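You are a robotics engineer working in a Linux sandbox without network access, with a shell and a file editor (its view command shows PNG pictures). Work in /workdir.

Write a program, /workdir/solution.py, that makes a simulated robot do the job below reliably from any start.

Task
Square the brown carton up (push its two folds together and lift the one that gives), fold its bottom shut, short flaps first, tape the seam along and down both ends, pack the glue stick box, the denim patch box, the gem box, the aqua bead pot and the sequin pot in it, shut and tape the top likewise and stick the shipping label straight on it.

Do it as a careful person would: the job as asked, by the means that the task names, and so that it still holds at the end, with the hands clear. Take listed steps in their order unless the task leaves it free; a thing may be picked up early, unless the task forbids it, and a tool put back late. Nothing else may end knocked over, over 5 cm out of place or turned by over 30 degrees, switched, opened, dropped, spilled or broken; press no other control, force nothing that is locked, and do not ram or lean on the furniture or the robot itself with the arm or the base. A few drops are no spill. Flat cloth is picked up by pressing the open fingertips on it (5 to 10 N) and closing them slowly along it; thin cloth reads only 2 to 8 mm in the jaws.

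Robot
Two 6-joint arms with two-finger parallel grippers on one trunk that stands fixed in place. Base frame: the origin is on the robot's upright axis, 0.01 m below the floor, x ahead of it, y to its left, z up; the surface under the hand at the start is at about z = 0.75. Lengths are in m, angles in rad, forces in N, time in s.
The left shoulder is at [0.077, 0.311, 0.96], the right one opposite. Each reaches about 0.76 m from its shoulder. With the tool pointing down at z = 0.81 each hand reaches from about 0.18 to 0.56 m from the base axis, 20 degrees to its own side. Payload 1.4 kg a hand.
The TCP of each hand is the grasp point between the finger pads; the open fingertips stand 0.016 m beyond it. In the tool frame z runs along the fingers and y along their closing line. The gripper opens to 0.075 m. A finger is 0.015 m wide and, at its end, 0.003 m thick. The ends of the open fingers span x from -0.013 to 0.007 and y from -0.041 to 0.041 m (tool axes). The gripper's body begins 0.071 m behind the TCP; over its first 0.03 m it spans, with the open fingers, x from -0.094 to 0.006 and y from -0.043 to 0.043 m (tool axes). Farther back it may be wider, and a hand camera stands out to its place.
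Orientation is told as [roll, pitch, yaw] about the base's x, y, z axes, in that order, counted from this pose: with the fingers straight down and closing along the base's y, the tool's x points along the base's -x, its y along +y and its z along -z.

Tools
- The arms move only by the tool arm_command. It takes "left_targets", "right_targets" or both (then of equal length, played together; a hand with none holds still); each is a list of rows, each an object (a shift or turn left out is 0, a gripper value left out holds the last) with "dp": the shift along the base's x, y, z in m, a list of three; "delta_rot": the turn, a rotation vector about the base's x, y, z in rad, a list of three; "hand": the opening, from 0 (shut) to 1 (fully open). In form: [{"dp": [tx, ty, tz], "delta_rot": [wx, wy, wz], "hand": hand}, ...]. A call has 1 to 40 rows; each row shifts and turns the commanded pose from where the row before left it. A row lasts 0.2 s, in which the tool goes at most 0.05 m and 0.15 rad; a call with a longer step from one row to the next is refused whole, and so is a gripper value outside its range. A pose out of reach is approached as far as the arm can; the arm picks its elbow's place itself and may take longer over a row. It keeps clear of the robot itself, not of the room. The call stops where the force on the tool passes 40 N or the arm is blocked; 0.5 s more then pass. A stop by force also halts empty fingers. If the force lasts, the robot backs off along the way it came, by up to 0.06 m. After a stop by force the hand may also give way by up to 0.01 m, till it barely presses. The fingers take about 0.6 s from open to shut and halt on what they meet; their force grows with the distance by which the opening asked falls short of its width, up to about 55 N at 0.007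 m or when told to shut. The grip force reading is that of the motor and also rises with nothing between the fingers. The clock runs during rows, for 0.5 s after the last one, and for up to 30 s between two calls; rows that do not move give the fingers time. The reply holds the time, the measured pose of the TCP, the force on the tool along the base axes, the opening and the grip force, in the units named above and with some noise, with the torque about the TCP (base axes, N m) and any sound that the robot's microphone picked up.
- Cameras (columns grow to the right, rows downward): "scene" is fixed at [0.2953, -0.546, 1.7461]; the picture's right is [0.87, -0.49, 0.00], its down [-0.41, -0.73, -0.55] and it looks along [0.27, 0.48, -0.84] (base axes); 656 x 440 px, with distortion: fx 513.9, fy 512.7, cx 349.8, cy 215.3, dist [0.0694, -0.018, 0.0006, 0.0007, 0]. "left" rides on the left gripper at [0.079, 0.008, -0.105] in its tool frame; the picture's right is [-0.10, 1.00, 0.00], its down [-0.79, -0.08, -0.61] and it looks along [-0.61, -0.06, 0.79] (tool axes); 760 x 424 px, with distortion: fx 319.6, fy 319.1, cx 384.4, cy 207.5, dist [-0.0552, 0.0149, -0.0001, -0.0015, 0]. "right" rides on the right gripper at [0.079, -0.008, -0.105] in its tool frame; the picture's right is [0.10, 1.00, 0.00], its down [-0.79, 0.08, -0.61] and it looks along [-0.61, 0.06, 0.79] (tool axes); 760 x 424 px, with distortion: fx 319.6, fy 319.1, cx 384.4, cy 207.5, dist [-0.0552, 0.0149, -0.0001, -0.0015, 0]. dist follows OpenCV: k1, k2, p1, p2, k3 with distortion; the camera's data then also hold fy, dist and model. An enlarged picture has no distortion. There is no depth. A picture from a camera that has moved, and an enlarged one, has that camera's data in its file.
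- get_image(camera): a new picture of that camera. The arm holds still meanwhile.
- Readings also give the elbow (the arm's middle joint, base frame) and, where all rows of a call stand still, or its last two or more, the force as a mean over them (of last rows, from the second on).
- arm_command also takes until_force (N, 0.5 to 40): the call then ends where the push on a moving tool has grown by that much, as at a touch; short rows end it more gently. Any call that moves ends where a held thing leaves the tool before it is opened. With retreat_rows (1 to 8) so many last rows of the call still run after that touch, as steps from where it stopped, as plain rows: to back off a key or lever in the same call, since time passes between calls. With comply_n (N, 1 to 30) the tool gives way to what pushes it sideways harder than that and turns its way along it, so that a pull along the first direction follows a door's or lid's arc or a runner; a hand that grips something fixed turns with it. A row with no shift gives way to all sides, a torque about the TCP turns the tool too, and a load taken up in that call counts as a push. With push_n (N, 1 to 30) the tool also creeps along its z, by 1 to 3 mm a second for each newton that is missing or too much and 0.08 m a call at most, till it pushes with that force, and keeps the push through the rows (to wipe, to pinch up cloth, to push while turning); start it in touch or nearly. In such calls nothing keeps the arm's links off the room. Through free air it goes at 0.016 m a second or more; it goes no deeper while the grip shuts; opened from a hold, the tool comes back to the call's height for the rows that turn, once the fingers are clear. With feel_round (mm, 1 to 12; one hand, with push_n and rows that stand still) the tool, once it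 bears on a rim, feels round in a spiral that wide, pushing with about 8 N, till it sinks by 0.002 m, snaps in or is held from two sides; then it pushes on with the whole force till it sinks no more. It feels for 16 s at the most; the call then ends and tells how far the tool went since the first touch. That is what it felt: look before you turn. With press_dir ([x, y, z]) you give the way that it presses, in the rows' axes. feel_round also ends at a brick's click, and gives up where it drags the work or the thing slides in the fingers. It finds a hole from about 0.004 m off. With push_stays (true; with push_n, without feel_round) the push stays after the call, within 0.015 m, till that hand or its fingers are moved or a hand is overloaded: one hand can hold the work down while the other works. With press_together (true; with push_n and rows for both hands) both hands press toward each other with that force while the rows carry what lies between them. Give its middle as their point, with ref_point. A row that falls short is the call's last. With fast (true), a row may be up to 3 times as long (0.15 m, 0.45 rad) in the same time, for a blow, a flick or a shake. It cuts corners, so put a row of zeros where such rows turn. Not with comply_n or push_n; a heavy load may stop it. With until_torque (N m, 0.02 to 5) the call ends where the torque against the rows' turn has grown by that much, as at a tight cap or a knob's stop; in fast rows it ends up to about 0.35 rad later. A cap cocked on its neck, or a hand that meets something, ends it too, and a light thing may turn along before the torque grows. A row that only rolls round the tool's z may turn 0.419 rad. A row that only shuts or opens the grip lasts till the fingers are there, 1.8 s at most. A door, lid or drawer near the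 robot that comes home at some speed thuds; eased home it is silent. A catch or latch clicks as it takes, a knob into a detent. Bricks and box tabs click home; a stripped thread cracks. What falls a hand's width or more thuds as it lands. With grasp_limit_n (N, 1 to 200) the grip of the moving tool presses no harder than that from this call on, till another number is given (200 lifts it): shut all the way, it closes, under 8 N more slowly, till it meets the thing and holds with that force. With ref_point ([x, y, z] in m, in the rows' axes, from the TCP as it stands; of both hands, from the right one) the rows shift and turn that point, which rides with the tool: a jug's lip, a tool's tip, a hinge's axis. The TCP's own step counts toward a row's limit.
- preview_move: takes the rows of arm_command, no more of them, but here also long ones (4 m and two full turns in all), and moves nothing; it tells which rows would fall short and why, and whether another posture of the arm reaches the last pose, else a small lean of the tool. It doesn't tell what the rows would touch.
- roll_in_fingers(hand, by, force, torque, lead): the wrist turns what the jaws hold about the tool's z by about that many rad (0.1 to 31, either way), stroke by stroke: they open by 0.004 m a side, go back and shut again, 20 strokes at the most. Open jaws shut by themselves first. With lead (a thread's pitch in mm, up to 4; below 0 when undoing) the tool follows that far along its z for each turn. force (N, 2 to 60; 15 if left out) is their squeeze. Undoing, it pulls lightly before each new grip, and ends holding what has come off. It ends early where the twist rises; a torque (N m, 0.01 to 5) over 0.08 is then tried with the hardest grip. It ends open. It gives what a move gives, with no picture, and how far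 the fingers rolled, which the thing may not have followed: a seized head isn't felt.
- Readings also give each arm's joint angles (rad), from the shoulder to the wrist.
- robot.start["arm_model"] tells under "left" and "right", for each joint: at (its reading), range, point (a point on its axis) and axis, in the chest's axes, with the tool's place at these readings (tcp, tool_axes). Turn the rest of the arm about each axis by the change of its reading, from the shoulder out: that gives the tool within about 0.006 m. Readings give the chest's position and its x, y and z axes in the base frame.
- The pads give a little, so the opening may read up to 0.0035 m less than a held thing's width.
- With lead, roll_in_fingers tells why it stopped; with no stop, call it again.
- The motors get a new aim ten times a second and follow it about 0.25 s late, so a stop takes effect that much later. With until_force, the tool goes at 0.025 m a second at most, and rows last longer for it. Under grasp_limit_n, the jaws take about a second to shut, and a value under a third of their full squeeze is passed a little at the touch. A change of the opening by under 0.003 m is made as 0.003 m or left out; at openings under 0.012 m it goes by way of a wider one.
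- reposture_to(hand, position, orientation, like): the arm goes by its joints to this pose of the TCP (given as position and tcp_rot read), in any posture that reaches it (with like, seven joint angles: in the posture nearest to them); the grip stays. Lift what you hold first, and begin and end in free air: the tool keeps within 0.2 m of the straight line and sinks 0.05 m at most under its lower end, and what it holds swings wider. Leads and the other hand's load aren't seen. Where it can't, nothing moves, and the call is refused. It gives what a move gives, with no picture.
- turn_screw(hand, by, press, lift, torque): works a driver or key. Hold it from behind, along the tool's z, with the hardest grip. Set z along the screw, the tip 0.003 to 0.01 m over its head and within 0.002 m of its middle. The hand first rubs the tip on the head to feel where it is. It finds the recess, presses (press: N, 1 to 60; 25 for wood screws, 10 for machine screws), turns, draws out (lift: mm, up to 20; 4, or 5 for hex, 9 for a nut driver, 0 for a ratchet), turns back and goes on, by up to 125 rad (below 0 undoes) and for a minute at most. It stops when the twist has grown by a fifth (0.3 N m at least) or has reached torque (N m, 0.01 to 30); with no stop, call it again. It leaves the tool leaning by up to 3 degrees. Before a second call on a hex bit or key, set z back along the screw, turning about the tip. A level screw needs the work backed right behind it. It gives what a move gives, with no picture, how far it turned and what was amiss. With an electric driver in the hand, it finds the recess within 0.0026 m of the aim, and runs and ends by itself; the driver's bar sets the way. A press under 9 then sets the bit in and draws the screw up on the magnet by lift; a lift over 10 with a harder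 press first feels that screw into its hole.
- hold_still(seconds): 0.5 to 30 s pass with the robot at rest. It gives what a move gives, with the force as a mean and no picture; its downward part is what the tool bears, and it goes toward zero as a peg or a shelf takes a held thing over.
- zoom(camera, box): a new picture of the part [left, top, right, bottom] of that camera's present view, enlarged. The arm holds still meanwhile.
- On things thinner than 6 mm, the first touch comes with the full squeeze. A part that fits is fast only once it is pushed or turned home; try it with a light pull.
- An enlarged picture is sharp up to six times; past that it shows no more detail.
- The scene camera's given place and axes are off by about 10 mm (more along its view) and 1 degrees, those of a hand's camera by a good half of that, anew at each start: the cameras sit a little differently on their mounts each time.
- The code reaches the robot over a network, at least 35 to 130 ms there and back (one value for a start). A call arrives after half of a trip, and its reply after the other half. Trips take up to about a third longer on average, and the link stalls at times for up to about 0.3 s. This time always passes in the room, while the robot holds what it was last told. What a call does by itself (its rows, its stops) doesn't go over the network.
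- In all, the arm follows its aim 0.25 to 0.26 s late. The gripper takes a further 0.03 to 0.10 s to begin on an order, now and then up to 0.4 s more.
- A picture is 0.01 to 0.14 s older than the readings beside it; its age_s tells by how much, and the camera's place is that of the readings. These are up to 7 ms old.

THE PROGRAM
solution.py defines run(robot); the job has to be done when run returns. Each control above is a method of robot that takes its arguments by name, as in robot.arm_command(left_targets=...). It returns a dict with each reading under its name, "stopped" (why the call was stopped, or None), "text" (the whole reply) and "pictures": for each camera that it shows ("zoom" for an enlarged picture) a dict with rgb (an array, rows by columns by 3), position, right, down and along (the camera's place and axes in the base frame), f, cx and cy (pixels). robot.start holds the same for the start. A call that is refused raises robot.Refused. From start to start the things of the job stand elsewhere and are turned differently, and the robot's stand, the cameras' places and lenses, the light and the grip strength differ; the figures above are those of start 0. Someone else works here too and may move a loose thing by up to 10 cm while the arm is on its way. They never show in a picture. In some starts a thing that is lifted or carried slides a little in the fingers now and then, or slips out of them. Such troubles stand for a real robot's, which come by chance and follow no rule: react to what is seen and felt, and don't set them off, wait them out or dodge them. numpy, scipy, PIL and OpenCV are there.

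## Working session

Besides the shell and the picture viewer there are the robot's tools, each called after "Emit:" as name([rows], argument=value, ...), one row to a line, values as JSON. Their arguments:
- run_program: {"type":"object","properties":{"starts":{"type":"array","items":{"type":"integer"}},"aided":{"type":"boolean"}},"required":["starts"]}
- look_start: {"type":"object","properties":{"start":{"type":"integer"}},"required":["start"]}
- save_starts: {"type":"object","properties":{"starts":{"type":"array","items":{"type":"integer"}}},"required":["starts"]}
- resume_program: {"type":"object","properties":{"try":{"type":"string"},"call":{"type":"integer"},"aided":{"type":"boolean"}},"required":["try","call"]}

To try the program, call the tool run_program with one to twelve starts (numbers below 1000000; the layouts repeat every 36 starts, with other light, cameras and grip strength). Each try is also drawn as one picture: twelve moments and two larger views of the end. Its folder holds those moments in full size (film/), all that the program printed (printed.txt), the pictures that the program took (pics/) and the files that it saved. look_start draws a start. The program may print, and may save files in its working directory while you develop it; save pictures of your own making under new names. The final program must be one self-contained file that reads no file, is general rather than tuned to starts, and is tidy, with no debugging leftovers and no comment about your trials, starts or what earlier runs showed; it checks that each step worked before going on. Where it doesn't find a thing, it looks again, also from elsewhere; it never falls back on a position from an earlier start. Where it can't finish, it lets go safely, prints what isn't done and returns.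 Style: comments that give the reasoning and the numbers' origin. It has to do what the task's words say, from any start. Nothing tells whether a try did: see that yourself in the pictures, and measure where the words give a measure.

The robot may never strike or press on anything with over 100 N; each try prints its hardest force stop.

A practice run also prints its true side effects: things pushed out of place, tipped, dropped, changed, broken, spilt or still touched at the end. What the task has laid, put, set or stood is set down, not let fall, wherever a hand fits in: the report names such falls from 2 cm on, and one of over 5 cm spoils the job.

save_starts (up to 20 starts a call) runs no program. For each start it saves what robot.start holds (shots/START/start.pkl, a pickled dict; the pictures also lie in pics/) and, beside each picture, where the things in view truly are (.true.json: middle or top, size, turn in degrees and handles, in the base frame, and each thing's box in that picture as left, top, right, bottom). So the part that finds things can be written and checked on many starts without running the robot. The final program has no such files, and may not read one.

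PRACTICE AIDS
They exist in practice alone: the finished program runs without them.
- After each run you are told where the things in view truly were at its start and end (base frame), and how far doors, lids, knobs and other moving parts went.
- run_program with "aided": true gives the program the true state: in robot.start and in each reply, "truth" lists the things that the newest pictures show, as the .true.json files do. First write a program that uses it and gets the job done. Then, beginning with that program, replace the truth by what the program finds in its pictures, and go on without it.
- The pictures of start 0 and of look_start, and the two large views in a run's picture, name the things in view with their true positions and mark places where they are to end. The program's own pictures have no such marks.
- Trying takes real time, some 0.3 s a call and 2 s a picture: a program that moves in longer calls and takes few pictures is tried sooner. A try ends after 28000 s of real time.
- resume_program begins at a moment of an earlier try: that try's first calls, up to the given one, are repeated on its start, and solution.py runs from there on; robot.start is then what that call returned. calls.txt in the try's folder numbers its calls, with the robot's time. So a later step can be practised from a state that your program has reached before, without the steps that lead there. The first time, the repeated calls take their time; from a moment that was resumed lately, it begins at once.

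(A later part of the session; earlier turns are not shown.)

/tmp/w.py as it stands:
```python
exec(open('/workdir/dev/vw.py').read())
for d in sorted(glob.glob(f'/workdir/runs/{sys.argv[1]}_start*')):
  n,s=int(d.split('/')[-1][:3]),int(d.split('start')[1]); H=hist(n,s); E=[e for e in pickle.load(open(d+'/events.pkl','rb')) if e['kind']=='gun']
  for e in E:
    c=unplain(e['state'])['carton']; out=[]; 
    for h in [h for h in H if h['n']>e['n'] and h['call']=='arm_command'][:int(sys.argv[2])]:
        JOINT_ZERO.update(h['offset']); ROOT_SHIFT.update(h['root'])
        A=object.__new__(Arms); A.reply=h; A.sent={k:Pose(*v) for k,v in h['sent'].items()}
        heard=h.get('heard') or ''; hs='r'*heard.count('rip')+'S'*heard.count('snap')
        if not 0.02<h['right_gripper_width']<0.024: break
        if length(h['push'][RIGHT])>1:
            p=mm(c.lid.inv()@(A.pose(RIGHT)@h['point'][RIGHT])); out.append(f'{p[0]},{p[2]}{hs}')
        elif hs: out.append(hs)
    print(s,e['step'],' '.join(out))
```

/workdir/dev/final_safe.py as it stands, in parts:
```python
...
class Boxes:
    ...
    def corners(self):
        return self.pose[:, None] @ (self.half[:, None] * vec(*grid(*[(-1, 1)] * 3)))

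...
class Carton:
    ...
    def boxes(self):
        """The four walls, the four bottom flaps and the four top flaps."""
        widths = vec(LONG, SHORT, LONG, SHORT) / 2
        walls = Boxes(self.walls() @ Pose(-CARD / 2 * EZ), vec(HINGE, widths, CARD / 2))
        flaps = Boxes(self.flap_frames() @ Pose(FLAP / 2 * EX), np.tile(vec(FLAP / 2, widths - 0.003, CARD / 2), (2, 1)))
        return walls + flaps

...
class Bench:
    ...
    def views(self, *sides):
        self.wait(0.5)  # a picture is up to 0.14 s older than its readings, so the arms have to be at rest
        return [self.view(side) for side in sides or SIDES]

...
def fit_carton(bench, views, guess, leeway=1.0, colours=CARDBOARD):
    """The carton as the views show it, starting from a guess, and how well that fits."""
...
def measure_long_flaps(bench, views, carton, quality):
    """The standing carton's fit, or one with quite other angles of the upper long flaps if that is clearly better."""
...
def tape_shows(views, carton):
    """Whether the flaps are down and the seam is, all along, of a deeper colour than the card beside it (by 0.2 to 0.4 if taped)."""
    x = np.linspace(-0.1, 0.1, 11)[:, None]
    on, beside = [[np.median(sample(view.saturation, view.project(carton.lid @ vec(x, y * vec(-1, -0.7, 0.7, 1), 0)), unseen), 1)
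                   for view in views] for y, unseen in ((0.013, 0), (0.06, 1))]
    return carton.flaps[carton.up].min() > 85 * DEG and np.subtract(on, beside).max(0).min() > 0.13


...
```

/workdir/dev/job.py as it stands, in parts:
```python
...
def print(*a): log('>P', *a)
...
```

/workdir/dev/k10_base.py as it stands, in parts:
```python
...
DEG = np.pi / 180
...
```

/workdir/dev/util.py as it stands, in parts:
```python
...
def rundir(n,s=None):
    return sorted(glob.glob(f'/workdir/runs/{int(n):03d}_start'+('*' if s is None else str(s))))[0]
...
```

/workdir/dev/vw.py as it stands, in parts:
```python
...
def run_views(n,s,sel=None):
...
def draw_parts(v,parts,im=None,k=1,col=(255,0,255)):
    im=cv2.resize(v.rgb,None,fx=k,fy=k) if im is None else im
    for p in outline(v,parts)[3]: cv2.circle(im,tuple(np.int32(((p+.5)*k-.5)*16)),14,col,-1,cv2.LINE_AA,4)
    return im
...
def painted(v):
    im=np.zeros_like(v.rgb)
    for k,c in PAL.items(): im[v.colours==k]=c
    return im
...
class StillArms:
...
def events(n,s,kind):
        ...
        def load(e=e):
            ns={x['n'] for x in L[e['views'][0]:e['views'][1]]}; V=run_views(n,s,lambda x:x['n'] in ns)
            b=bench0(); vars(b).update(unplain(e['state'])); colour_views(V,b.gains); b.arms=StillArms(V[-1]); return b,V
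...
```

```bash
cd /workdir && cat dev/k70_carton.py
```

```text
# ----------------------------------------------------------------------------
# Squaring the carton up, carrying it and turning it over
# ----------------------------------------------------------------------------
# The right fingertip's way round the right wall's lower crease: corner angle (degrees), radius and distance outside
# the wall; the squeeze between the two folds (N); and the share of the left hand's leaning away and following that is done.
# It rises from the first touch on: if it sank, it would rock the left fold up, and then neither fold gives.
UNFOLDING = np.array([(3, 0.17, 0.01, 3, 0), (4.3, 0.17, 0.01, 16, 0), (5.3, 0.17, 0.01, 21, 0), (14, 0.169, 0.012, 20, 0),
                      (30, 0.165, 0.012, 9, 0), (48, 0.163, 0.011, 4, 0), (60, 0.161, 0.01, 2, 0), (75, 0.158, 0.008, 2, 0.35),
                      (92, 0.155, 0.006, 1, 0.75), (110, 0.155, 0.006, 1, 1), (124, 0.155, 0.006, 1, 1), (135, 0.155, 0.006, 1, 1)])
SET_TIME = 50  # s; a crease keeps 0.6 of the angle that it was bent to, and two thirds if it is held there so long
SQUARE_ENOUGH = 68 * DEG  # the short flaps do the rest as they go in between the long ones
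PINCH_FORCE, SLIDE_FORCE = 12.0, 8.0
FLAP_OPENING, FLAP_GRIP = 0.04, 25.0
SKIM_FORCE = 2.5  # keeps a fingertip down on the table
DRAG_RADIUS = 0.11  # the mean lever of the table's friction about the flat carton's middle


def plan_unfolding(bench, follow):
    """The left tip follows by that much, to get room for leaning away from the left wall as it comes over."""
    carton = bench.carton.changed(bench.carton.pose @ Pose(0.009 * EY))  # the right tip first pushes it up to the left one
    rows = UNFOLDING[UNFOLDING[:, 0] * DEG > carton.corner - 8 * DEG]
    angle, radius, outside, squeeze, done = np.vstack([rows[:1], rows[:1], rows]).T
    angle, done = angle * DEG, done - done[0]
    apart, above = np.zeros((2, len(angle)))
    apart[:2], above[0], squeeze[:2] = 0.022, 0.05, 0
    fold = carton.pose @ Pose(vec(0, LONG / 2 - follow * done, -CARD))
    right = vec(0, -LONG - apart, CARD + above - 0.003 * (apart > 0)) + apply(rot(-EX, angle), vec(0, -radius, -outside))
    along, across = fold.R[0].T[:2]
    # The right fingers lean over their fold and the left ones away from theirs, so that it is the right fold that rises.
    cost = tilt(ATTITUDES) ** 2 + 3 * dot(ATTITUDES[..., 1], along) ** 2
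    to_go = 62 * DEG - np.arctan2(-ATTITUDES[..., 2] @ across, -ATTITUDES[:, 2, 2])
    # Rubber tips jam on the table, so the left one climbs its wall a little before it goes anywhere.
    climb = 0.018 * (angle > 55 * DEG)
    left = Pose(fold @ vec(0, 0.004 - climb / np.tan(angle), above + climb), rot(-along, to_go[:, None] * done / done[-1]) @ ATTITUDES[:, None])
    right = Pose(fold @ right, ATTITUDES[:, None]) @ Pose(-TIP)
    # A hand whose command is turned from it by 0.7 rad counts as blocked; friction makes a quarter of that.
    q = arm_posture(RIGHT, right[:, 2])[0]
    bend = right[:, 2].gap(tool_pose(RIGHT, q + bearing(RIGHT, q, [(squeeze.max() * across, TIP)]) / JOINT_STIFFNESS))[:, 1]
    options = {LEFT: (left @ Pose(-TIP), cost + excess(overhang(ATTITUDES, -across), -0.17, 0.05)),
               RIGHT: (right, cost + ((overhang(ATTITUDES, across) - 0.15) / 0.05) ** 2 + excess(bend, 0.44, 0.05))}
    # Beyond 115 degrees the left wall may lean on the left hand: that takes about 1 N.
    states = [carton.changed(carton.pose @ Pose(-follow * share * EY), min(a, 115 * DEG)) for a, share in zip(angle, done)]
    pushes = {LEFT: -np.outer(squeeze, across) - np.outer((2 + squeeze / 5) * (squeeze > 2), EZ), RIGHT: np.outer(squeeze, across)}
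    score, plan = bench.weigh(options, dict.fromkeys(SIDES, 0), [state.boxes() for state in states], (CARTON, BOARD), pushes=pushes)
    return score + (follow / 0.1) ** 2, (plan, pushes, states[-1].sheared(np.pi / 2))


def square_up(bench):
    """Push the two folds together, lift the right one, and take it well past square, since the creases spring back."""
    arms = bench.arms
    if bench.carton.corner > SQUARE_ENOUGH:
        return

    def plans(bench=bench):
        return [plan_unfolding(bench, follow) for follow in (0, 0.04, 0.08)]

    def rate(bench):
        return min(score for score, _ in plans(bench))

    def wish(x, y, yaw):
        return ((x - 0.44) / 0.06) ** 2 + ((y + 0.06) / 0.1) ** 2 + ((yaw - 5) / 20) ** 2

    for enough in (3, 4, 6, 9):
        if rate(bench) < enough:
            break
        if bench.carton.is_flat:
            shove_carton(bench, rate, wish)
        else:
            bring_carton(bench, None, rate, wish)
    plan, pushes, squared = approach(bench, CARTON, "square the carton up", plans, 0)
    flat, across, squeeze = bench.carton, bench.carton.pose.R[:, 1], length(pushes[RIGHT])
    for side, rise in bench.touch_table({side: plan[side][1] for side in (SIDES if flat.is_flat else [LEFT])}).items():
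        plan[side] = plan[side].shifted(rise)
    arms.move(step_of(plan, 1), speed=0.04)
    for k, force in list(enumerate(squeeze))[2:]:
        arms.move(step_of(plan, k), speed=0.004 if force > squeeze[k - 1] > 0 else 0.06, push=step_of(pushes, k))
        if force < 2.5:
            arms.settle(LEFT, tolerance=0.004, tries=2)
        behind = [(arms.pose(side).p - arms.aim[side].p) @ across for side in SIDES]
        require(behind[0] - behind[1] < 0.032, "neither fold gives")
    bench.carton = squared
    bench.wait(SET_TIME)
    arms.move({RIGHT: [*plan[RIGHT][-2:-4:-1], plan[RIGHT][-4].shifted(-0.07 * across)]}, speed=0.08, push=dict.fromkeys(SIDES, ZERO))
    arms.move({LEFT: plan[LEFT][-1].shifted(0.025 * across + 0.04 * EZ)}, speed=0.08)
    find_carton(bench, squared.sheared(50 * DEG), flat)
    require(bench.carton.corner > SQUARE_ENOUGH, "the carton does not stay square")


def upright(x, y, yaw, end):
    """The pose of the carton's middle when it stands with `end` up. At yaw 0 a long wall faces the robot."""
    return Pose(vec(x, y, 0), rot(EZ, yaw) @ rot(EY, np.pi / 2 if end == BOTTOM else -np.pi / 2))


def crowding(bench, points, gap):
    """The cost of the carton, given by points all over it, having less than `gap` to the other things."""
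    return excess((bench.clutter + bench.things(bench.places)).distance(points).min(-1), gap, -gap / 2)


def footing(bench, middle):
    """The cost of the carton's middle being near the table's front edge."""
    return excess((bench.edge.inv() @ middle)[..., 0], 0.1, -0.035)


def flap_grips(width):
    """Ways to take a flap in the jaws, in the flap's frame, and their costs."""
    across, slant, face = grid(np.linspace(-1, 1, 5), np.arange(-60, 61, 10) * DEG, (-1, 1))
    grips = Pose(vec(FLAP - 0.022, across * (width / 2 - 0.038), 0), rot(EZ, slant) @ axes(-EX, face[:, None] * EY))
    return grips, 0.5 * slant**2 + 0.2 * across**2


def plan_carries(bench, goal, cost, end):
    """Scored plans for taking the carton to `goal` by an open flap at `end`, just clear of the table."""
    carton = bench.carton
    # Level fingers would bring the forearm onto the robot's body, so they take a lying carton a little from above.
    pitch = 12 * DEG * np.cross(carton.pose.R[:, 0] * (1 if end == TOP else -1), EZ)
    states = ([carton] * 2 + [carton.put(carton.middle.turned(pitch).toward(goal, share), bench.table + 0.016) for share in np.linspace(0, 1, 5)]
              + [carton.put(goal, bench.table)] * 2)
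    way, boxes = stacked([state.pose for state in states]), [state.boxes() for state in states]
    points = (way @ carton.pose.inv())[:, None] @ boxes[0].balls()[:, :3]
    cost = cost + crowding(bench, points[3:], 0.014).max() + crowding(bench, points[-1], 0.025) + footing(bench, goal.p)
    grips, costs = flap_grips(vec(LONG, SHORT, LONG, SHORT)[:, None])
    is_open = np.broadcast_to(carton.flaps[end, :, None] < 25 * DEG, grips.shape)
    grips = (carton.pose.inv() @ carton.flap_frames()[end, :, None] @ grips[None].shifted(vec((0.05, 0), 0, 0)[:, None, None]))[:, is_open]
    strokes = way @ grips[np.r_[0, [1] * (len(way) - 2), 0], np.arange(grips.shape[1])[:, None]]
    strokes = strokes.turned(np.outer(np.arange(len(way)) < 2, pitch), strokes.p[:, 1:2])
    # The pads hold little twist, so the weight must not have a long lever about their closing line.
    lever = np.abs(dot(np.cross(stacked([state.middle for state in states]).p - strokes.p, EZ), strokes.R[..., 1])).max(1)
    plans = [bench.weigh({side: (strokes, cost + np.resize(costs, len(strokes)) + excess(lever, 0.03, 0.025))}, {side: FLAP_OPENING}, boxes, (), True) for side in SIDES]
    return [(score, (plan, states[-1])) for score, plan in plans]


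def grip_flaps(bench, plan):
    """Slip the jaws over the flaps' edges and shut them. The card reads 3 mm."""
    bench.arms.settle(*plan, tolerance=0.004, tries=2)
    bench.arms.move(step_of(plan, 1), speed=0.06)
    bench.arms.jaws(dict.fromkeys(plan, 0), grasp_limit_n=FLAP_GRIP)
    require(all(0.0015 < bench.arms.opening(side) < 0.007 for side in plan), "the jaws missed the flap")


def carry_by_flap(bench, goals, end):
    """Set the carton's middle at the best of the `goals` (poses with their costs)."""
    arms = bench.arms
    plan, carried = approach(bench, CARTON, "carry the carton", lambda: sum((plan_carries(bench, *goal, end) for goal in goals), []), FLAP_OPENING)
    (side, stroke), = plan.items()
    grip_flaps(bench, plan)
    before, bench.carton = bench.carton, carried
    arms.move({side: stroke[2:-1]}, speed=0.1)
    arms.jaws({side: FLAP_OPENING})
    arms.move({side: arms.aim[side] @ stroke[-2].inv() @ stroke[-1]}, speed=0.1)
    find_carton(bench, before)


def plan_shoves(bench, way, spot, inward):
    """Scored plans, one per hand, for pushing the flat carton's middle along `way` by a `spot` on its edge."""
    way = way[np.r_[0, 0, :len(way), -1]]
    off, above = np.zeros((2, len(way)))
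    off[[0, 1, -1]], above[[0, -1]] = 0.02, 0.05
    strokes = Pose(vec(*(way @ (spot - np.outer(off, inward))).T[:2], bench.table + above), ATTITUDES[:, None]) @ Pose(-TIP)
    states = [bench.carton.put(middle, bench.table) for middle in way]
    for side in SIDES:
        cost = tilt(ATTITUDES) ** 2
        for k in (1, -2):
            # The table's drag on the rubber tip bends the arm. If that dug the tip in, it would jam.
            ahead, q = way[k].R @ inward, arm_posture(side, strokes[:, k])[0]
            up, on = (bearing(side, q, [(force, TIP)]) / np.sqrt(JOINT_STIFFNESS) for force in (EZ, ahead))
            cost = cost + excess(dot(up, on) / dot(up, up), -0.1, 0.3) + excess(np.abs(overhang(ATTITUDES, ahead) - 0.3), 0.25, 0.35)
        score, plan = bench.weigh({side: (strokes, cost)}, {side: 0}, [state.boxes() for state in states], alone=True)
        yield score, (plan, states[-1])


def shove_carton(bench, rate, wish):
    """Push the flat carton toward a better site with one fingertip that skims the table."""
    edge, place, distance = grid(np.arange(4) * np.pi / 2, np.linspace(-0.8, 0.8, 11), np.arange(0.03, 0.16, 0.025))
    inward = rot(EZ, edge) @ EX
    spots = (HINGE[0] + FLAP, (LONG + SHORT) / 2, 0) * (place[:, None] * np.cross(EZ, inward) - inward)
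    lever = np.cross(spots, inward)[:, 2:] / DRAG_RADIUS
    advance = distance[:, None] * np.linspace(0, 1, 4) / (1 + lever**2)
    turn = advance * lever / DRAG_RADIUS

    def plans():
        middle = bench.carton.middle
        ways = middle @ Pose(apply(rot(EZ, turn / 2), inward[:, None] * advance[..., None]), rot(EZ, turn))
        points, ends = ways[:, 1:, None] @ bench.carton.boxes().at(middle.inv()).balls(0.03)[:, :3], ways[:, -1]
        costs = (wish(*ends.p.T[:2], wrap(ends.yaw, np.pi) / DEG) + footing(bench, ends.p)
                 + crowding(bench, points, 0.014).max(1) + crowding(bench, points[:, -1], 0.035))
        best = HOPELESS, None
        for k in costs.argsort()[:40]:
            cost = (costs[k] - costs.min()) / 2
            if cost + 2 > best[0]:
                break
            score, (plan, shoved) = min(plan_shoves(bench, ways[k], spots[k], inward[k]), key=lambda scored: scored[0])
            if cost + score + 2 < best[0]:
                score += min(rate(bench.supposing(carton=shoved)), 6)
                best = min(best, (cost + score, (plan, shoved)), key=lambda scored: scored[0])
        return [best]

    plan, shoved = approach(bench, CARTON, "push the flat carton", plans, 0)
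    (side, rise), = bench.touch_table(step_of(plan, 1)).items()
    before, bench.carton = bench.carton, shoved
    bench.arms.move({side: plan[side][1].shifted(rise)}, speed=0.04, push={side: -SKIM_FORCE * EZ})
    bench.arms.move({side: plan[side][2:-1].shifted(rise)}, speed=0.04)
    bench.arms.move({side: plan[side][-1]}, speed=0.06, push={side: ZERO})
    find_carton(bench, before)


def plan_slide(bench, goal, cost):
    carton = bench.carton
    shares, shape = vec(0, 0, 0, 0.33, 0.67, 1, 1), carton.boxes().at(carton.middle.inv())
    way = carton.middle.toward(carton.put(goal, bench.table).middle, shares)
    # Its corners swing out as it turns, so it may have to swerve.
    swerves = vec(*grid(*[np.linspace(-0.045, 0.045, 7)] * 2), 0)[:, None] * (shares % 1 > 0)[:, None]
    costs = crowding(bench, way.shifted(swerves)[:, 3:6, None] @ shape.balls(0.03)[:, :3], 0.014).max(1) + 10 * length(swerves[:, 3])
    way, cost = way.shifted(swerves[costs.argmin()]), cost + costs.min() + footing(bench, goal.p)
    states = [carton.put(middle, bench.table) for middle in way]
    # Low on a lying carton, which would shear otherwise.
    height = carton.middle.p[2] if carton.up is not None else bench.table + 0.02
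    left, options = unit(way.R[..., 1] * np.sign(carton.pose.R[:, 1] @ (-0.5, 1, 0)) * (1, 1, 0)), {}
    line = vec(*way.p.T[:2], height)[:, None] + left[:, None] * np.arange(-0.25, 0.25, 0.001)[:, None]
    within = np.flatnonzero(carton.boxes().distance(line[0] + 0.002 * EZ) < 0.003)
    off, rise = 0.016 * vec(1, 1, 0, 0, 0, 0, 1)[:, None], np.outer((1, 0, 0, 0, 0, 0, 1), 0.046 * EZ)
    for side, out, edge in zip(SIDES, (left, -left), (within[-1] - 1, within[0] + 1)):
        unfit = excess(overhang(ATTITUDES[:, None], -out[:, None]).min(1), -0.4, -0.15)
        options[side] = Pose(line[:, edge] + off * out + rise, ATTITUDES[:, None]) @ Pose(-TIP), cost / 2 + tilt(ATTITUDES) ** 2 + unfit
    pushes = {side: MIRROR[side] * SLIDE_FORCE * left * (off == 0) for side in SIDES}
    score, plan = bench.weigh(options, dict.fromkeys(SIDES, 0), [state.boxes() for state in states], (CARTON, BOARD), pushes=pushes)
    return score, (plan, pushes, states[-1])


def slide_carton(bench, goals):
    """Slide the carton to the best of the `goals`, between two fingertips on its ends."""
    arms = bench.arms
    plan, pushes, slid = approach(bench, CARTON, "slide the carton", lambda: [plan_slide(bench, *goal) for goal in goals], 0)
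    arms.settle(*SIDES, tolerance=0.003, tries=2)
    before, bench.carton = bench.carton, slid
    for k in range(1, len(plan[LEFT]) - 1):
        arms.move(step_of(plan, k), speed=0.04, push=step_of(pushes, k))
        if k != 2:
            arms.settle(*SIDES, tolerance=0.003, tries=2)
    arms.press(dict.fromkeys(SIDES, ZERO))
    arms.move({side: [plan[side][-1].shifted(-0.04 * EZ), plan[side][-1]] for side in SIDES}, speed=0.05)
    find_carton(bench, before)


def choose_site(bench, posture, rate, wish):
    """The best place for the carton, its score and how cramped it is. `rate` scores the work there, and sites near `wish` are tried first."""
    x, y, yaw = grid(np.arange(0.34, 0.55, 0.02), np.arange(-0.24, 0.15, 0.02), np.arange(-27, 64, 5) * DEG)
    sites = planar(x, y, 0, yaw)
    cramped = crowding(bench, sites[:, None] @ bench.carton.put(posture, bench.table).boxes().balls(0.03)[:, :3], 0.035)
    costs, best = wish(x, y, yaw / DEG) + cramped + footing(bench, sites.p), (HOPELESS, None)
    for _ in range(25):
        k = costs.argmin()
        if costs[k] + 2 > best[0]:
            break
        score = rate(bench.supposing(carton=bench.carton.put(sites[k] @ posture, bench.table)))
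        best = min(best, (costs[k] + score, sites[k] @ posture, score, cramped[k]), key=lambda scored: scored[0])
        costs += min(score, 4) * np.exp(-(length(vec(x - x[k], y - y[k], 0.25 * (yaw - yaw[k]))) / 0.03) ** 2)
    require(best[1] is not None, "there is no room for the carton")
    return best[1:]


def wish_to_stay(bench):
    (x0, y0, _), yaw0 = bench.carton.middle.p, bench.carton.lid.yaw / DEG - 90
    return lambda x, y, yaw: ((x - x0) / 0.08) ** 2 + ((y - y0) / 0.08) ** 2 + ((yaw - yaw0) / 30) ** 2


def rate_standing_up(bench, end):
    goals = [upright(*bench.carton.middle.p[:2], yaw, end) for yaw in np.arange(0, 360, 30) * DEG]
    return min(score for goal in goals for score, _ in plan_carries(bench, goal, 0, end))


def bring_carton(bench, end, rate, wish):
    """Get the carton to where the work ahead can be done: carried by a flap with `end` up, or if that is None, slid as it is."""
    if end is not None and bench.carton.flaps[end].min() > 25 * DEG:
        end = None
    if end not in (None, bench.carton.up) and rate_standing_up(bench, end) > 3:
        bring_carton(bench, None, lambda there: rate_standing_up(there, end), lambda x, y, yaw: ((x - 0.46) / 0.06) ** 2 + ((y + 0.04) / 0.1) ** 2 + ((yaw - 21) / 20) ** 2)
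    middle = bench.carton.middle
    posture = Pose(R=rot(EZ, np.arctan(middle.R[0, 1] / middle.R[1, 1])) @ middle.R) if end is None else upright(0, 0, 0, end)
    site, score, cramped = choose_site(bench, posture, rate, wish)
    # What the wrist can't do in one go is done by way of another pose, the less readily the more often.
    for detour in (1.5, 3, 6, 12, None):
        if end in (None, bench.carton.up) and rate(bench) + footing(bench, bench.carton.middle.p) < score + footing(bench, site.p) + (detour or 12) ** 0.7:
            return
        require(detour, "the carton can't be brought to where the hands reach it")
        if end is None:
            slide_carton(bench, [(site, 0), (bench.carton.middle.toward(site, 0.5), detour + cramped)])
        else:
            carry_by_flap(bench, [(site.turned(turn * EZ).shifted(shift), 0.3 * abs(wrap(turn, np.pi)) + (detour + cramped) * (abs(wrap(turn, np.pi)) + length(shift) > 0.01))
                                  for turn in np.arange(0, 360, 30) * DEG for shift in (ZERO, 0.05 * EX, -0.05 * EY)], end)


def plan_roll(bench, wall, shift, turn):
    """Scored plan for rolling the upturned carton onto a long `wall`, to end shifted and turned about the vertical."""
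    carton, start = bench.carton, bench.carton.middle
    way_round = 1 if wall == BACK_WALL else -1
    shape, axis = carton.boxes().at(start.inv()), start.R[:, 1] * way_round
    edge, hinge = vec(HINGE[0] + FLAP, 0, way_round * (SHORT / 2 + CARD)), vec(-0.022, 0, -way_round * 0.06)
    end = carton.put(start.turned(axis * np.pi / 2).turned(turn * EZ).shifted(shift), bench.table).middle
    # Held there, it hangs tipped by some 30 degrees. Once it is well past the dead point of 43, its edge slides back.
    early = end.shifted(-0.055 * end.R[:, 0])
    landing = early.turned(np.outer(vec(-60, -40, -19) * DEG, rot(EZ, turn) @ axis), early @ edge)
    hanging = start.turned(30 * DEG * axis, start @ hinge)
    hanging = hanging.shifted((bench.table + 0.025 - (hanging @ edge)[2]) * EZ)
    way = stacked([start, start, hanging, landing[0].shifted(0.025 * EZ), *landing, end, end])
    cost = (crowding(bench, way[2:, None] @ shape.balls()[:, :3], 0.025).max() + footing(bench, early @ edge + 0.05 * EX)
            + footing(bench, end.p) + turn**2)
    gaps = np.r_[0.035, np.zeros(len(way) - 2), 0.035]
    turned = rot(EZ, turn * (np.arange(len(way)) > 2) * vec(0, 0.5, 1)[:, None, None]) @ ATTITUDES[:, None]
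    turned = turned.reshape(-1, len(way), 3, 3)
    options, inward = {}, {}
    for side, short in carton.left_to_right(SHORT_WALLS).items():
        out = 1 if short == LEFT_WALL else -1
        inward[side] = -out * way.R[..., 1]
        tips = Pose(way @ (hinge + out * vec(0, LONG / 2 + CARD + gaps, 0)), turned)
        options[side] = tips @ Pose(-TIP), cost / 2 + 3 * (1 - dot(turned[..., 2], inward[side]).min(-1))
    pushes = {side: PINCH_FORCE * inward[side] * (gaps == 0)[:, None] for side in SIDES}
    score, plan = bench.weigh(options, dict.fromkeys(SIDES, 0), [shape.at(pose) for pose in way], pushes=pushes)
    lying = carton.put(end, bench.table)
    if score < HOPELESS:  # from there it has to be stood up by a flap
        score += min(rate_standing_up(bench.supposing(carton=lying), TOP), 3)
    return score, (plan, pushes, lying)


def roll_over(bench):
    """Two shut fingertips on the short walls make a hinge, by which the carton is rolled over its lower edge."""
    arms = bench.arms
    if bench.carton.up != BOTTOM:
        return

    def plans():
        middle, yaw = bench.carton.middle.p, bench.carton.lid.yaw - np.pi / 2
        far = max(LONG_WALLS, key=lambda wall: bench.carton.walls().p[wall, 0])
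        return [plan_roll(bench, far, vec(x - middle[0], y, 0), to * DEG - yaw) for x, y, to in zip(*grid((0.45, 0.5), (-0.03, 0.02), (0, 25)))]

    plan, pushes, lying = approach(bench, CARTON, "turn the carton over", plans, 0)
    arms.settle(*SIDES, tolerance=0.004, tries=2)
    arms.move(step_of(plan, 1), speed=0.04)
    before, bench.carton = bench.carton, lying
    for k in range(1, len(plan[LEFT]) - 1):
        arms.move(step_of(plan, k), speed=0.05, push=step_of(pushes, k))
    arms.press(dict.fromkeys(SIDES, ZERO))
    arms.move(step_of(plan, -1), speed=0.06)
    find_carton(bench, before)
    require(bench.carton.up != BOTTOM, "the carton fell back")
```

```bash
cd /workdir && python3 /tmp/w.py 070 40 | grep -E "^(56|67|68|54) " | cut -c1-200; sed -n 110,244p dev/k65_find.py
```

```text
54 5 -137,-53r -138,-14r -110,11r -27,9rr -27,9 -27,9 -27,9 39,10rr 114,11rrr 137,-18r 137,-58r 135,-68 151,-53 151,-53 S
54 10 -139,-53r -139,-12r -113,10r -26,9rr -25,9 -25,9 -25,9 40,10rr 109,11rrrr 136,-17r 136,-58rrS 133,-71r 147,-52 148,-52 S
56 5 -138,-58 -137,-18rr r -110,12 -28,12rr -28,13 -28,12 -27,12 41,13rr 110,13rrr 142,-16r 142,-63r 139,-73 160,-49 160,-49 S
56 5 -140,-62 -140,-18rr r -111,12 -29,13rr -29,13 -28,13 -28,13 44,14rr 107,15rrr 137,-17r 137,-60r 133,-74 155,-53 155,-53 S
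56 5 -138,-56 -137,-17rr -108,12r -25,12rr -25,13 -25,13 -24,12 42,13rr 111,14rrr 137,-17r 136,-61r 133,-74 155,-55 155,-55 S
56 5 -137,-54r -136,-15r -108,12r -24,13rr -24,13 -24,13 -24,13 43,13rr 112,14rrrr r 138,-17r 138,-61r 135,-73 156,-53 156,-53 S
67 5 -140,-51r -141,-14r -111,12r -30,13rr -29,13 -29,13 -29,13 39,15rr 110,16rrr 133,-14r 133,-61r 130,-69 150,-49 151,-49 S
68 5 -136,-57r -134,-14r -104,11r -24,12rr -23,12 -23,12 -23,12 43,13rr 122,12rrr 137,-15r 138,-61r 134,-70 156,-55 156,-55 S
68 5 -139,-57r -137,-16r r -110,10 -28,11rrr -28,11 -28,11 -28,11 37,12rr 117,12rr 135,-17r 135,-62r 132,-69 151,-53 152,-53 S
68 10 -138,-57r -138,-18r -112,10r -28,11rr -28,11 -28,11 -28,11 39,12rr 111,14rrr 137,-23r 135,-62rrS 132,-74r 153,-54 153,-54 S
        for q in SURVEY[1:7]:
            bench.travel({side: tool_pose(side, q + (turn, 0, 0, 0, 0, turn)) for side in SIDES})
            views += bench.views()


# Directions from which the hands look at something: first these, and if that isn't enough, the next.
VIEWPOINTS = [{side: vec(x, -MIRROR[side] * y, 1) for side in SIDES} for x, y in ((-0.5, 0.7), (-0.6, 0.15), (0, 1.2))]


def look_about(bench, near, eyes, reach):
    """Views of the table about a point, by the hands that needn't go farther than half the `reach` to the other side."""
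    return bench.look(vec(*near[:2], bench.table), {side: eyes[side] for side in SIDES if MIRROR[side] * near[1] < reach / 2}, 0.36)


def find(bench, name, near):
    """Look for a thing, first near a point and then all over the table."""
    views = []
    for eyes, reach in zip(VIEWPOINTS, (0.2, 0.4, 0.7)):
        views += look_about(bench, near, eyes, reach)
        if locate(bench, [name], views, near, reach):
            return
    raise Failed(f"the {name} can't be seen")


def beside_carton(bench):
    """What may be mistaken for cardboard or hide it: the other things, the hands' loads and the wooden floor."""
    floor = Boxes.spanning((-0.5, 0, -1, 1, -0.01, 0)).at(bench.edge)
    loads = [SHAPES[name].at(bench.arms.pose(side) @ pose) for side, (name, pose, _) in bench.held.items()]
    return sum(loads, bench.things(bench.places) + floor)


def fit_carton(bench, views, guess, leeway=1.0, colours=CARDBOARD):
    """The carton as the views show it, starting from a guess, and how well that fits."""
    def state(x):
        carton = guess.sheared(guess.corner + x[3])
        return Carton(carton.pose.turned(x[2] * EZ, guess.middle.p).shifted(vec(*x[:2], 0)), carton.corner, guess.flaps + free * x[4:].reshape(2, 4))

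    # Flaps that are turned in keep the carton square. Those that it rests on and those that are shut stay as they are.
    shear = 0.3 if guess.flaps.max() < 40 * DEG else 0.03
    free = (guess.flaps < vec(89.5, 60, 89.5, 60) * DEG) & np.array([[guess.up != TOP], [guess.up != BOTTOM]]) & (not guess.is_flat)
    x, quality = fit_outline(views, lambda x: state(x).boxes().corners(), np.r_[leeway * vec(0.03, 0.03, 0.25, shear), [0.15 * leeway**0.5] * 8],
                             colours, all_but(colours), beside_carton(bench), (30, 20, 12, 7, 4, 4)[2 * (leeway < 1):])
    return state(x), quality


def measure_short_flaps(views, carton):
    """The open carton with its upper short flaps where their free edges show most contrast; folded in, they are no part of its outline."""
    end, angles, half = carton.up, np.arange(-80, 126, 2) * DEG, SHORT / 2 - 0.003
    rim = np.vstack([vec(FLAP, half * np.linspace(-0.85, 0.85, 20), 0), vec(*grid(np.linspace(0.03, FLAP - 0.008, 7), (-half, half)), 0)])
    out = 0.006 * np.where(rim[:, :1] == FLAP, EX, np.sign(rim) * EY)
    for wall in 2 * SHORT_WALLS:
        frames = carton.flap_frames()[end, wall] @ Pose(R=rot(-EY, angles - carton.flaps[end, wall]))
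        points, others, score = frames[:, None, None] @ np.array([rim - out, rim + out]), carton.boxes()[np.arange(12) != 4 + 4 * end + wall], 0
        for view in views:
            pixels = view.project(points)
            shade = np.log(sample(cv2.blur(view.rgb, (3, 3)), pixels, 0) + 15.0)
            colours = sample(view.colours, pixels, HIDDEN)
            contrast = np.minimum(np.abs(shade[:, 0] - shade[:, 1]).max(-1) / 0.3, 1) * (colours[:, 0] & (CARDBOARD | MIXED) > 0)
            in_sight = (colours != HIDDEN).all(1) & ~others.hide(view.pose.p, points[:, 0])
            score += (in_sight * np.clip(length(pixels[:, 0] - pixels[:, 1]) / 4 - 0.5, 0, 1) * (contrast - 0.4)).sum(1)
        score = ndimage.gaussian_filter1d(score, 1.5) - 3 * np.minimum(np.abs(angles - carton.flaps[end, wall]), 1)
        carton = carton.changed(flaps={(end, wall): angles[score.argmax()]})
    return carton


def measure_long_flaps(bench, views, carton, quality):
    """The standing carton's fit, or one with quite other angles of the upper long flaps if that is clearly better."""
    best = carton, quality
    for wall in LONG_WALLS:
        other = max((fit_carton(bench, views, best[0].changed(flaps={(carton.up, wall): angle * DEG}), 0.3)
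                     for angle in (-50, -25, 0, 25, 50, 70, 90)), key=lambda fit: fit[1])
        best = other if other[1] > best[1] + 0.045 else best
    return best


def seek_carton(bench, views, guess):
    """Fits for a carton that is about as guessed, but may be anywhere near, turned, and sheared while it is open."""
    foot = Pose(vec(*guess.middle.p[:2], bench.table))
    for shape in [guess] + [guess.sheared(60 * DEG)] * int(guess.flaps.max() < 40 * DEG and guess.corner > 70 * DEG):
        pattern = [(0.97 * (shape.boxes().balls(0.025)[:, :3] - foot.p), CARDBOARD)]
        place = search(views, pattern, foot, 0.35, np.arange(-90, 90, 10) * DEG, beside_carton(bench))
        for turn in np.arange(0, 180, 30) * DEG:
            yield fit_carton(bench, views, shape.changed(Pose(place.p, rot(EZ, wrap(place.yaw + turn, np.pi))) @ foot.inv() @ shape.pose))


def find_carton(bench, *other_guesses):
    """Look at the carton. If it isn't as expected, it may be as one of the other guesses; a second look has to confirm that."""
    views, guesses = [], (bench.carton, *other_guesses)
    for eyes in VIEWPOINTS:
        views += bench.look(bench.carton.middle.p, {side: eyes[side] for side in SIDES if side not in bench.held}, 0.42)
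        carton, quality = fit_carton(bench, views, bench.carton)
        if quality < 0.72:
            other = max((fit for guess in guesses for fit in seek_carton(bench, views, guess)), key=lambda fit: fit[1])
            carton, quality = other if other[1] > quality + 0.03 else (carton, quality)
        if carton.up is not None:
            carton, quality = measure_long_flaps(bench, views, carton, quality)
        if carton.is_open:
            carton, quality = fit_carton(bench, views, measure_short_flaps(views, carton), 0.3)
        as_expected = (carton.middle.gap(bench.carton.middle) < (0.04, 0.35)).all()
        if quality > 0.4:
            bench.carton = carton
        if quality > 0.6 and (as_expected or eyes is VIEWPOINTS[-1]):
            return views
    raise Failed("the carton can't be made out")


def has_moved(bench, name, sides):
    """Look from where the hands are whether a thing is still in its place, and find it again if not."""
    views = bench.views(*sides)
    if name == CARTON:
        # From so near little of the outline shows, much of it in shade, so another place counts only if it fits clearly better.
        (_, staying), (seen, moving) = [fit_carton(bench, views, bench.carton, leeway, CARDBOARD | DARK) for leeway in (0.06, 1)]
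        if staying > 0.45 and (moving < staying + 0.05 or (bench.carton.middle.gap(seen.middle) < (0.012, 0.1)).all()):
            return False
        find_carton(bench)
        return True
    before = bench.places[name]
    if not locate(bench, [name], views, before):
        find(bench, name, before.p)
        return True
    return (before.gap(bench.places[name]) > (0.004, 0.06)).any()


def approach(bench, name, what, make_plans, opening):
    """Choose a plan and bring the hands to its start; anew if the thing has been moved by the time they are there."""
    scores = []
    for look_again in (True, True, False):
        plans = make_plans()
        scores.append(min(score for score, _ in plans))
        require(scores[-1] < scores[0] + 4, f"the {name} has got to where it is hard to reach")
        plan, *details = bench.decide(what, plans)
        bench.travel({side: REST[side] for side in SIDES if side not in plan})
        bench.travel(step_of(plan, 0), opening if isinstance(opening, dict) else dict.fromkeys(plan, opening))
        if not (look_again and has_moved(bench, name, [side for side in plan if side not in bench.held])):
            return plan, *details
```

```bash
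cd /workdir && cat > dev/ev.py <<'EOF'
# ev.py run start call [scale] : the views of the event that ends at that call
import sys
exec(open('/workdir/dev/vw.py').read())
rows=[]
for a in sys.argv[2:]:
    s,call=map(int,a.split(':')); n=int(sys.argv[1])
    E=pickle.load(open(rundir(n,s)+'/events.pkl','rb')); L=pickle.load(open(rundir(n,s)+'/views.pkl','rb'))
    e=min(E,key=lambda e:abs(e['n']-call)); ns={x['n'] for x in L[e['views'][0]:e['views'][1]]} if e['n']==call else {x['n'] for x in [x for x in L if x['n']<=call][-2:]}
    V=run_views(n,s,lambda x:x['n'] in ns)[:2]
    rows.append(np.hstack([v.rgb for v in (V*2)[:2]]))
cv2.imwrite('/workdir/dev/m.png',cv2.resize(np.vstack(rows),None,fx=float(os.environ.get('K',.7)),fy=float(os.environ.get('K',.7)),interpolation=cv2.INTER_AREA)[...,::-1])
EOF
python3 dev/ev.py 70 56:484 67:519 68:456
```

```text
(no output)
```

View /workdir/dev/m.png

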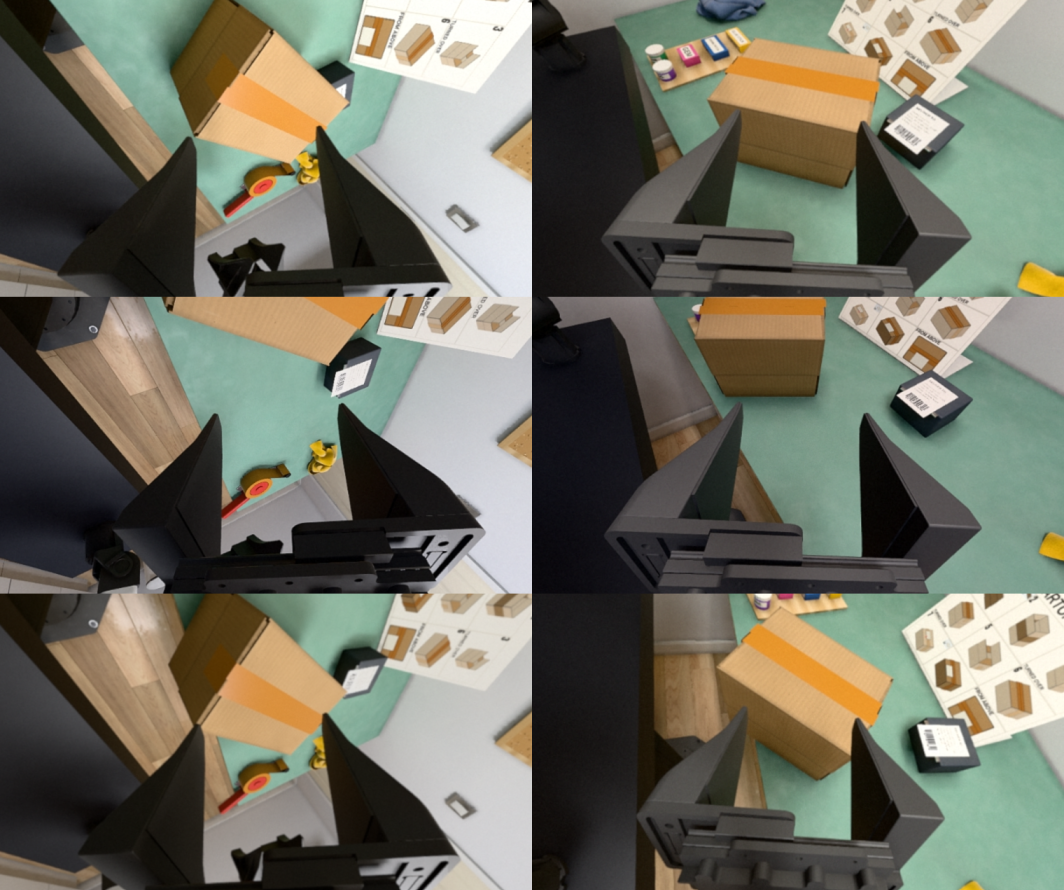

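```bash
cd /workdir && python3 /tmp/w.py 069 34 | head -4 | cut -c75-200; W=170 dev/Q 70 67 490 514
```

```text
9,15rrr 136,-15r 136,-61r 133,-72 156,-53 S
rr 112,15rrr 135,-23r 135,-65rrS 132,-78 155,-57 S
7,15rrr 135,-20r 135,-59r 133,-69 147,-49 S
r 111,15rrr 137,-18r 136,-59rrS 133,-73r 154,-55 S
#490 | L[.45 .014 .942] e[-4 -3 3] F[-1 0 6]
#491 | R[.301 .071 1.059] e[-3 -6 4] F[-1 -7 -7] w21.8
#492 | R[.325 .051 1.158] e[-2 -2 -7] F[-2 2 -11] w21.8 !! heard: snap
#493 | L[.452 .015 .942] e[-2 -2 3] F[-5 1 -5] I[.451, -.077, .93] y134 lb=92 rb=98
#494 | L[.451 .016 .982] e[-3 -1 -7] F[-2 -1 -6] I[.447, -.073, .953] y134 lb=92 rb=98
#495 | L[.269 .46 1.02 ] e[-1 0 0] F[6 3 4] I[.474, .118, .942] y151 lb=92 rb=98
#496 | R[.499 -.134 1.149] e[-2 -4 -3] F[-10 0 -9] w21.8
#497 | R[.366 -.605 .801] e[-9 -4 -3] F[1 -2 0] w21.8 I[.474, .118, .942] y151 rb=98
#498 | R[.371 -.607 .77 ] e[-5 -6 6] F[-1 0 3] w21.8
#499 | R[.372 -.606 .769] e[-4 -5 5] F[0 -1 6] w21.8
#500 | R[.371 -.608 .768] e[-4 -8 4] F[0 0 6] w46.7
#501 | R[.369 -.606 .822] e[-7 -6 -2] F[0 -1 -4] w46.7
#502 | L[.335 .087 1.093] e[-2 1 -2] F[-2 6 -6] I[.474, .118, .942] y151 lb=92 rb=98
#503 | L[.337 .086 1.095] e[0 0 0] F[-2 5 -5] w75.0
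#504 | R[.328 -.27 1.071] e[-4 -1 -1] F[1 -2 1] w46.7
#505 | R[.327 -.27 1.071] e[-4 0 0] F[2 -3 1] w74.8
#509 | L[.267 .461 1.019] e[-3 1 -1] F[5 2 3] w75.0 I[.474, .118, .942] y151 rb=98
#510 | R[.317 .044 1.12 ] e[0 -1 0] F[-5 -7 -8] w74.8 I[.474, .118, .942] y151 lb=92 rb=98
#511 | L[.294 .166 1.109] e[-1 1 0] F[-2 0 4] w75.0
```

```bash
cd /workdir && cat > /tmp/a.py <<'EOF'
exec(open('/workdir/dev/vw.py').read())
rows=[]
for s,call in ((56,484),(68,456)):
  for e,load in events(70,s,'carton'):
    if e['n']!=call: continue
    b,V=load(); V=V[:2]
    c,q=fit_carton(b,V,e['exp']); c2,q2=measure_long_flaps(b,V,c,q)
    print(s,round(q,3),round(q2,3),np.round(c2.flaps[0]/DEG),tape_shows(V,c))
    rows.append(np.hstack([draw_parts(v,c.boxes().corners(),painted(v)) for v in V]))
cv2.imwrite('/workdir/dev/m.png',cv2.resize(np.vstack(rows),None,fx=.7,fy=.7,interpolation=cv2.INTER_AREA)[...,::-1])
EOF
python3 /tmp/a.py; sed -n 1,135p dev/k60_eyes.py
```

```text
56 0.687 0.767 [33. 90. 90. 90.] True
68 0.827 0.872 [90. 90. 72. 90.] True


# ----------------------------------------------------------------------------
# Finding things: colours tell where a thing roughly is, its outline where exactly
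# ----------------------------------------------------------------------------
TABLE_RGB = vec(125, 160, 142)  # every camera is balanced so that the table top looks like this
HIDDEN, MIXED, DARK, WHITE, TABLETOP, GREEN, BROWN, ORANGE, YELLOW, RED, PINK, PURPLE, BLUE = 2 ** np.arange(13)
# Ranges of hue (degrees), saturation and value.
COLOURS = {DARK: (0, 360, 0, 0.42, 0, 0.45), WHITE: (0, 360, 0, 0.14, 0.55, 9), TABLETOP: (115, 185, 0.12, 0.4, 0.22, 9),
           GREEN: (95, 180, 0.45, 1, 0.12, 9), BROWN: (17, 48, 0.18, 0.68, 0.15, 9), ORANGE: (19, 48, 0.68, 1, 0.15, 9),
           YELLOW: (42, 64, 0.45, 1, 0.3, 9), RED: (349, 376, 0.35, 1, 0.15, 9), PINK: (314, 349, 0.25, 1, 0.2, 9),
           PURPLE: (258, 314, 0.35, 1, 0.12, 9), BLUE: (195, 250, 0.42, 1, 0.12, 9)}
CARDBOARD = BROWN | ORANGE
PLAN_CELL = 0.005


def all_but(colours):
    return ~(colours | MIXED | HIDDEN)


def sample(image, pixels, default):
    """What an image holds at some pixels; `default` outside it."""
    column, row = np.moveaxis(np.rint(np.clip(pixels, -1, image.shape[1::-1])).astype(int), -1, 0)
    return np.pad(image, [(0, 1)] * 2 + [(0, 0)] * (image.ndim - 2), constant_values=default)[row, column]


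def white_balance(views, table):
    """Gains for a camera. The table top is the commonest colour among the less red half of what lies on it."""
    spots = vec(*grid(np.arange(0.33, 0.7, 0.025), np.arange(-0.6, 0.6, 0.025)), table)
    rgb = np.vstack([sample(view.rgb, view.project(spots), 0) for view in views])
    rgb = rgb[rgb.min(1) > 60]
    tint = np.log(rgb[:, ::2] / rgb[:, 1:2])
    alike = length(tint[tint[:, 0] < np.median(tint[:, 0])][::10, None] - tint) < 0.04
    return TABLE_RGB / np.median(rgb[alike[alike.sum(1).argmax()]], 0)


def silhouette(view, parts):
    """The pixels that convex parts cover, each given by its corners."""
    mask = np.zeros(view.rgb.shape[:2], np.uint8)
    for corners in parts:
        ahead = (corners - view.pose.p) @ view.pose.R[:, 2] - 0.02
        i, j = grid(np.flatnonzero(ahead > 0), np.flatnonzero(ahead <= 0))
        cut = corners[i] + (corners[j] - corners[i]) * (ahead[i] / (ahead[i] - ahead[j]))[:, None]
        if ahead.max() > 0:
            cv2.fillConvexPoly(mask, cv2.convexHull(np.int32(8 * view.project(np.vstack([corners[ahead > 0], cut])))), 1, shift=3)
    return mask > 0


def name_colours(view, gain):
    """Give each pixel one of the COLOURS, or HIDDEN where it shows one of the arms."""
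    hue, view.saturation, value = cv2.split(cv2.cvtColor(cv2.GaussianBlur(np.float32(view.rgb * gain / 255), (3, 3), 0.6), cv2.COLOR_RGB2HSV))
    view.colours = np.where(value < 0.15, DARK, MIXED)
    for colour, (h0, h1, s0, s1, v0, v1) in COLOURS.items():
        view.colours[((hue - h0) % 360 <= h1 - h0) & (view.saturation >= s0) & (view.saturation <= s1) & (value >= v0) & (value <= v1)] = colour
    own, other = [np.column_stack(arm_balls(side, view.joints[side], view.openings[side])) for side in (view.side, OTHER[view.side])]
    balls, around = np.vstack([own[:2 * len(FINGER_BALLS) + 4], other]), unit(vec(*grid(*[(-1, 0, 1)] * 3)))
    view.colours[silhouette(view, balls[:, None, :3] + 1.25 * balls[:, None, 3:] * around)] = HIDDEN


def colours_beside(view, others):
    """A view's colours, with the boxes `others` blanked out."""
    return np.where(silhouette(view, Boxes(others.pose, others.half + 0.004).corners()), HIDDEN, view.colours)


def agreement(views, colours, points, wanted):
    """From 0 to 1: how far the views, the steep ones most, agree that the points show one of the `wanted` colours."""
    seen = np.array([sample(image, view.project(points), HIDDEN) for view, image in zip(views, colours)])
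    weight = (seen != HIDDEN) * np.array([0.1 + unit(view.pose.p - points)[..., 2] ** 4 for view in views])
    return (weight * (seen & wanted > 0)).sum(0) / (weight.sum(0) + 0.05)


def search(views, pattern, near, reach, turns, others=Boxes()):
    """The pose, shifted from `near` along the table and turned by one of `turns`, at which a pattern matches best.

    A pattern lists groups of points, each with the colours that it should show.
    """
    colours, steps = [colours_beside(view, others) for view in views], np.arange(-reach, reach, PLAN_CELL)
    cells, scores = near.p + vec(steps[:, None], steps, 0), np.zeros((len(pattern), len(turns), len(steps), len(steps)), np.float32)
    for group, (points, wanted) in zip(scores, pattern):
        points = apply(near.R, points)
        size, levels = int(length(points[:, :2]).max() / PLAN_CELL) + 2, np.rint(points[:, 2] / 0.025)
        for level in np.unique(levels):
            layer = points[levels == level]
            shown = np.float32(agreement(views, colours, cells + layer[:, 2].mean() * EZ, wanted))
            for score, turn in zip(group, turns):
                stencil = np.zeros((2 * size + 1,) * 2, np.float32)
                np.add.at(stencil, tuple(size + np.rint(apply(rot(EZ, turn), layer).T[:2] / PLAN_CELL).astype(int)), 1 / len(points))
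                score += cv2.filter2D(shown, -1, stencil, borderType=cv2.BORDER_CONSTANT)
    turn, *cell = np.unravel_index(ndimage.gaussian_filter((scores + 0.05).prod(0), 0.7).argmax(), scores.shape[1:])
    return Pose(cells[tuple(cell)], rot(EZ, turns[turn]) @ near.R)


def outline(view, parts):
    """Points every few pixels along the outline of convex parts, as shares between two corners, and its outward normals."""
    pixels, (count, each, _) = view.project(parts), parts.shape
    hulls = [each * k + cv2.convexHull(np.float32(pixels[k]), returnPoints=False).ravel() for k in range(count)]
    first, second = np.concatenate(hulls), np.concatenate([np.roll(hull, -1) for hull in hulls])
    corners, pixels = parts.reshape(-1, 3), pixels.reshape(-1, 2)
    ahead = (corners - view.pose.p) @ view.pose.R[:, 2] > 0.02
    samples = np.minimum(length(pixels[second] - pixels[first]) / 6 + 0.6, 60).astype(int) * (ahead[first] & ahead[second])
    share = np.concatenate([(np.arange(n) + 0.5) / max(n, 1) for n in samples])[:, None]
    first, second = np.repeat(first, samples), np.repeat(second, samples)
    normal = unit(pixels[second] - pixels[first])[:, ::-1] * (1, -1)
    at = view.project(corners[first] * (1 - share) + corners[second] * share)
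    keep = ~sample(silhouette(view, parts), at[:, None] + normal[:, None] * vec(2, 5)[:, None], True).any(1)
    return first[keep], second[keep], share[keep], at[keep], normal[keep]


def fit_outline(views, model, spread, inside, outside, others=Boxes(), reaches=(20, 12, 7, 4, 4)):
    """The parameters for which the outline of the parts `model(parameters)` runs between `inside` and `outside` colours.

    Each is expected within about its `spread` of zero. Also returns the share of the outline in sight that fits.
    """
    colours, spread = [colours_beside(view, others) for view in views], np.asarray(spread, float)
    x = np.zeros(len(spread))
    for reach in reaches:  # pixels
        parts = np.array([model(x + step) for step in np.vstack([0 * x, 1e-3 * np.diag(spread)])])
        corners, steps = parts.reshape(len(parts), -1, 3), np.arange(-reach - 3, reach + 4)
        slopes, misses = [], []
        for view, image in zip(views, colours):
            first, second, share, at, normal = outline(view, parts[0])
            seen = sample(image, at[:, None] + normal[:, None] * steps[:, None], HIDDEN)
            runs = [np.lib.stride_tricks.sliding_window_view(seen & wanted > 0, 3, 1).sum(-1) for wanted in (inside, outside)]
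            edge = np.where(np.minimum(runs[0][:, :-4], runs[1][:, 4:]) >= 2, runs[0][:, :-4] + runs[1][:, 4:], -9)
            nearest = (edge - np.abs(steps[3:-3]) / reach).argmax(1)[:, None] - reach
            vote = 4.0**edge * (np.abs(steps[3:-3] - nearest) <= 2)
            miss = np.where(edge.max(1) > 0, vote @ steps[3:-3] / vote.sum(1), 1e3)
            moved = dot(view.project(corners[1:, first] * (1 - share) + corners[1:, second] * share) - at, normal)
            in_sight = (seen[:, reach:reach + 7] != HIDDEN).all(1) | (miss < reach)
            slopes.append(1e3 * moved.T[in_sight])
            misses.append(miss[in_sight])
        slope, miss, step = np.vstack(slopes), np.concatenate(misses), 0 * x
        for tolerance in np.geomspace(reach, max(reach / 4, 1.5), 5):
            # Neighbouring points err alike, so about ten of them count as one.
            weighted = slope.T * 0.1 / (1 + ((miss - slope @ step) / tolerance) ** 2) ** 2
```

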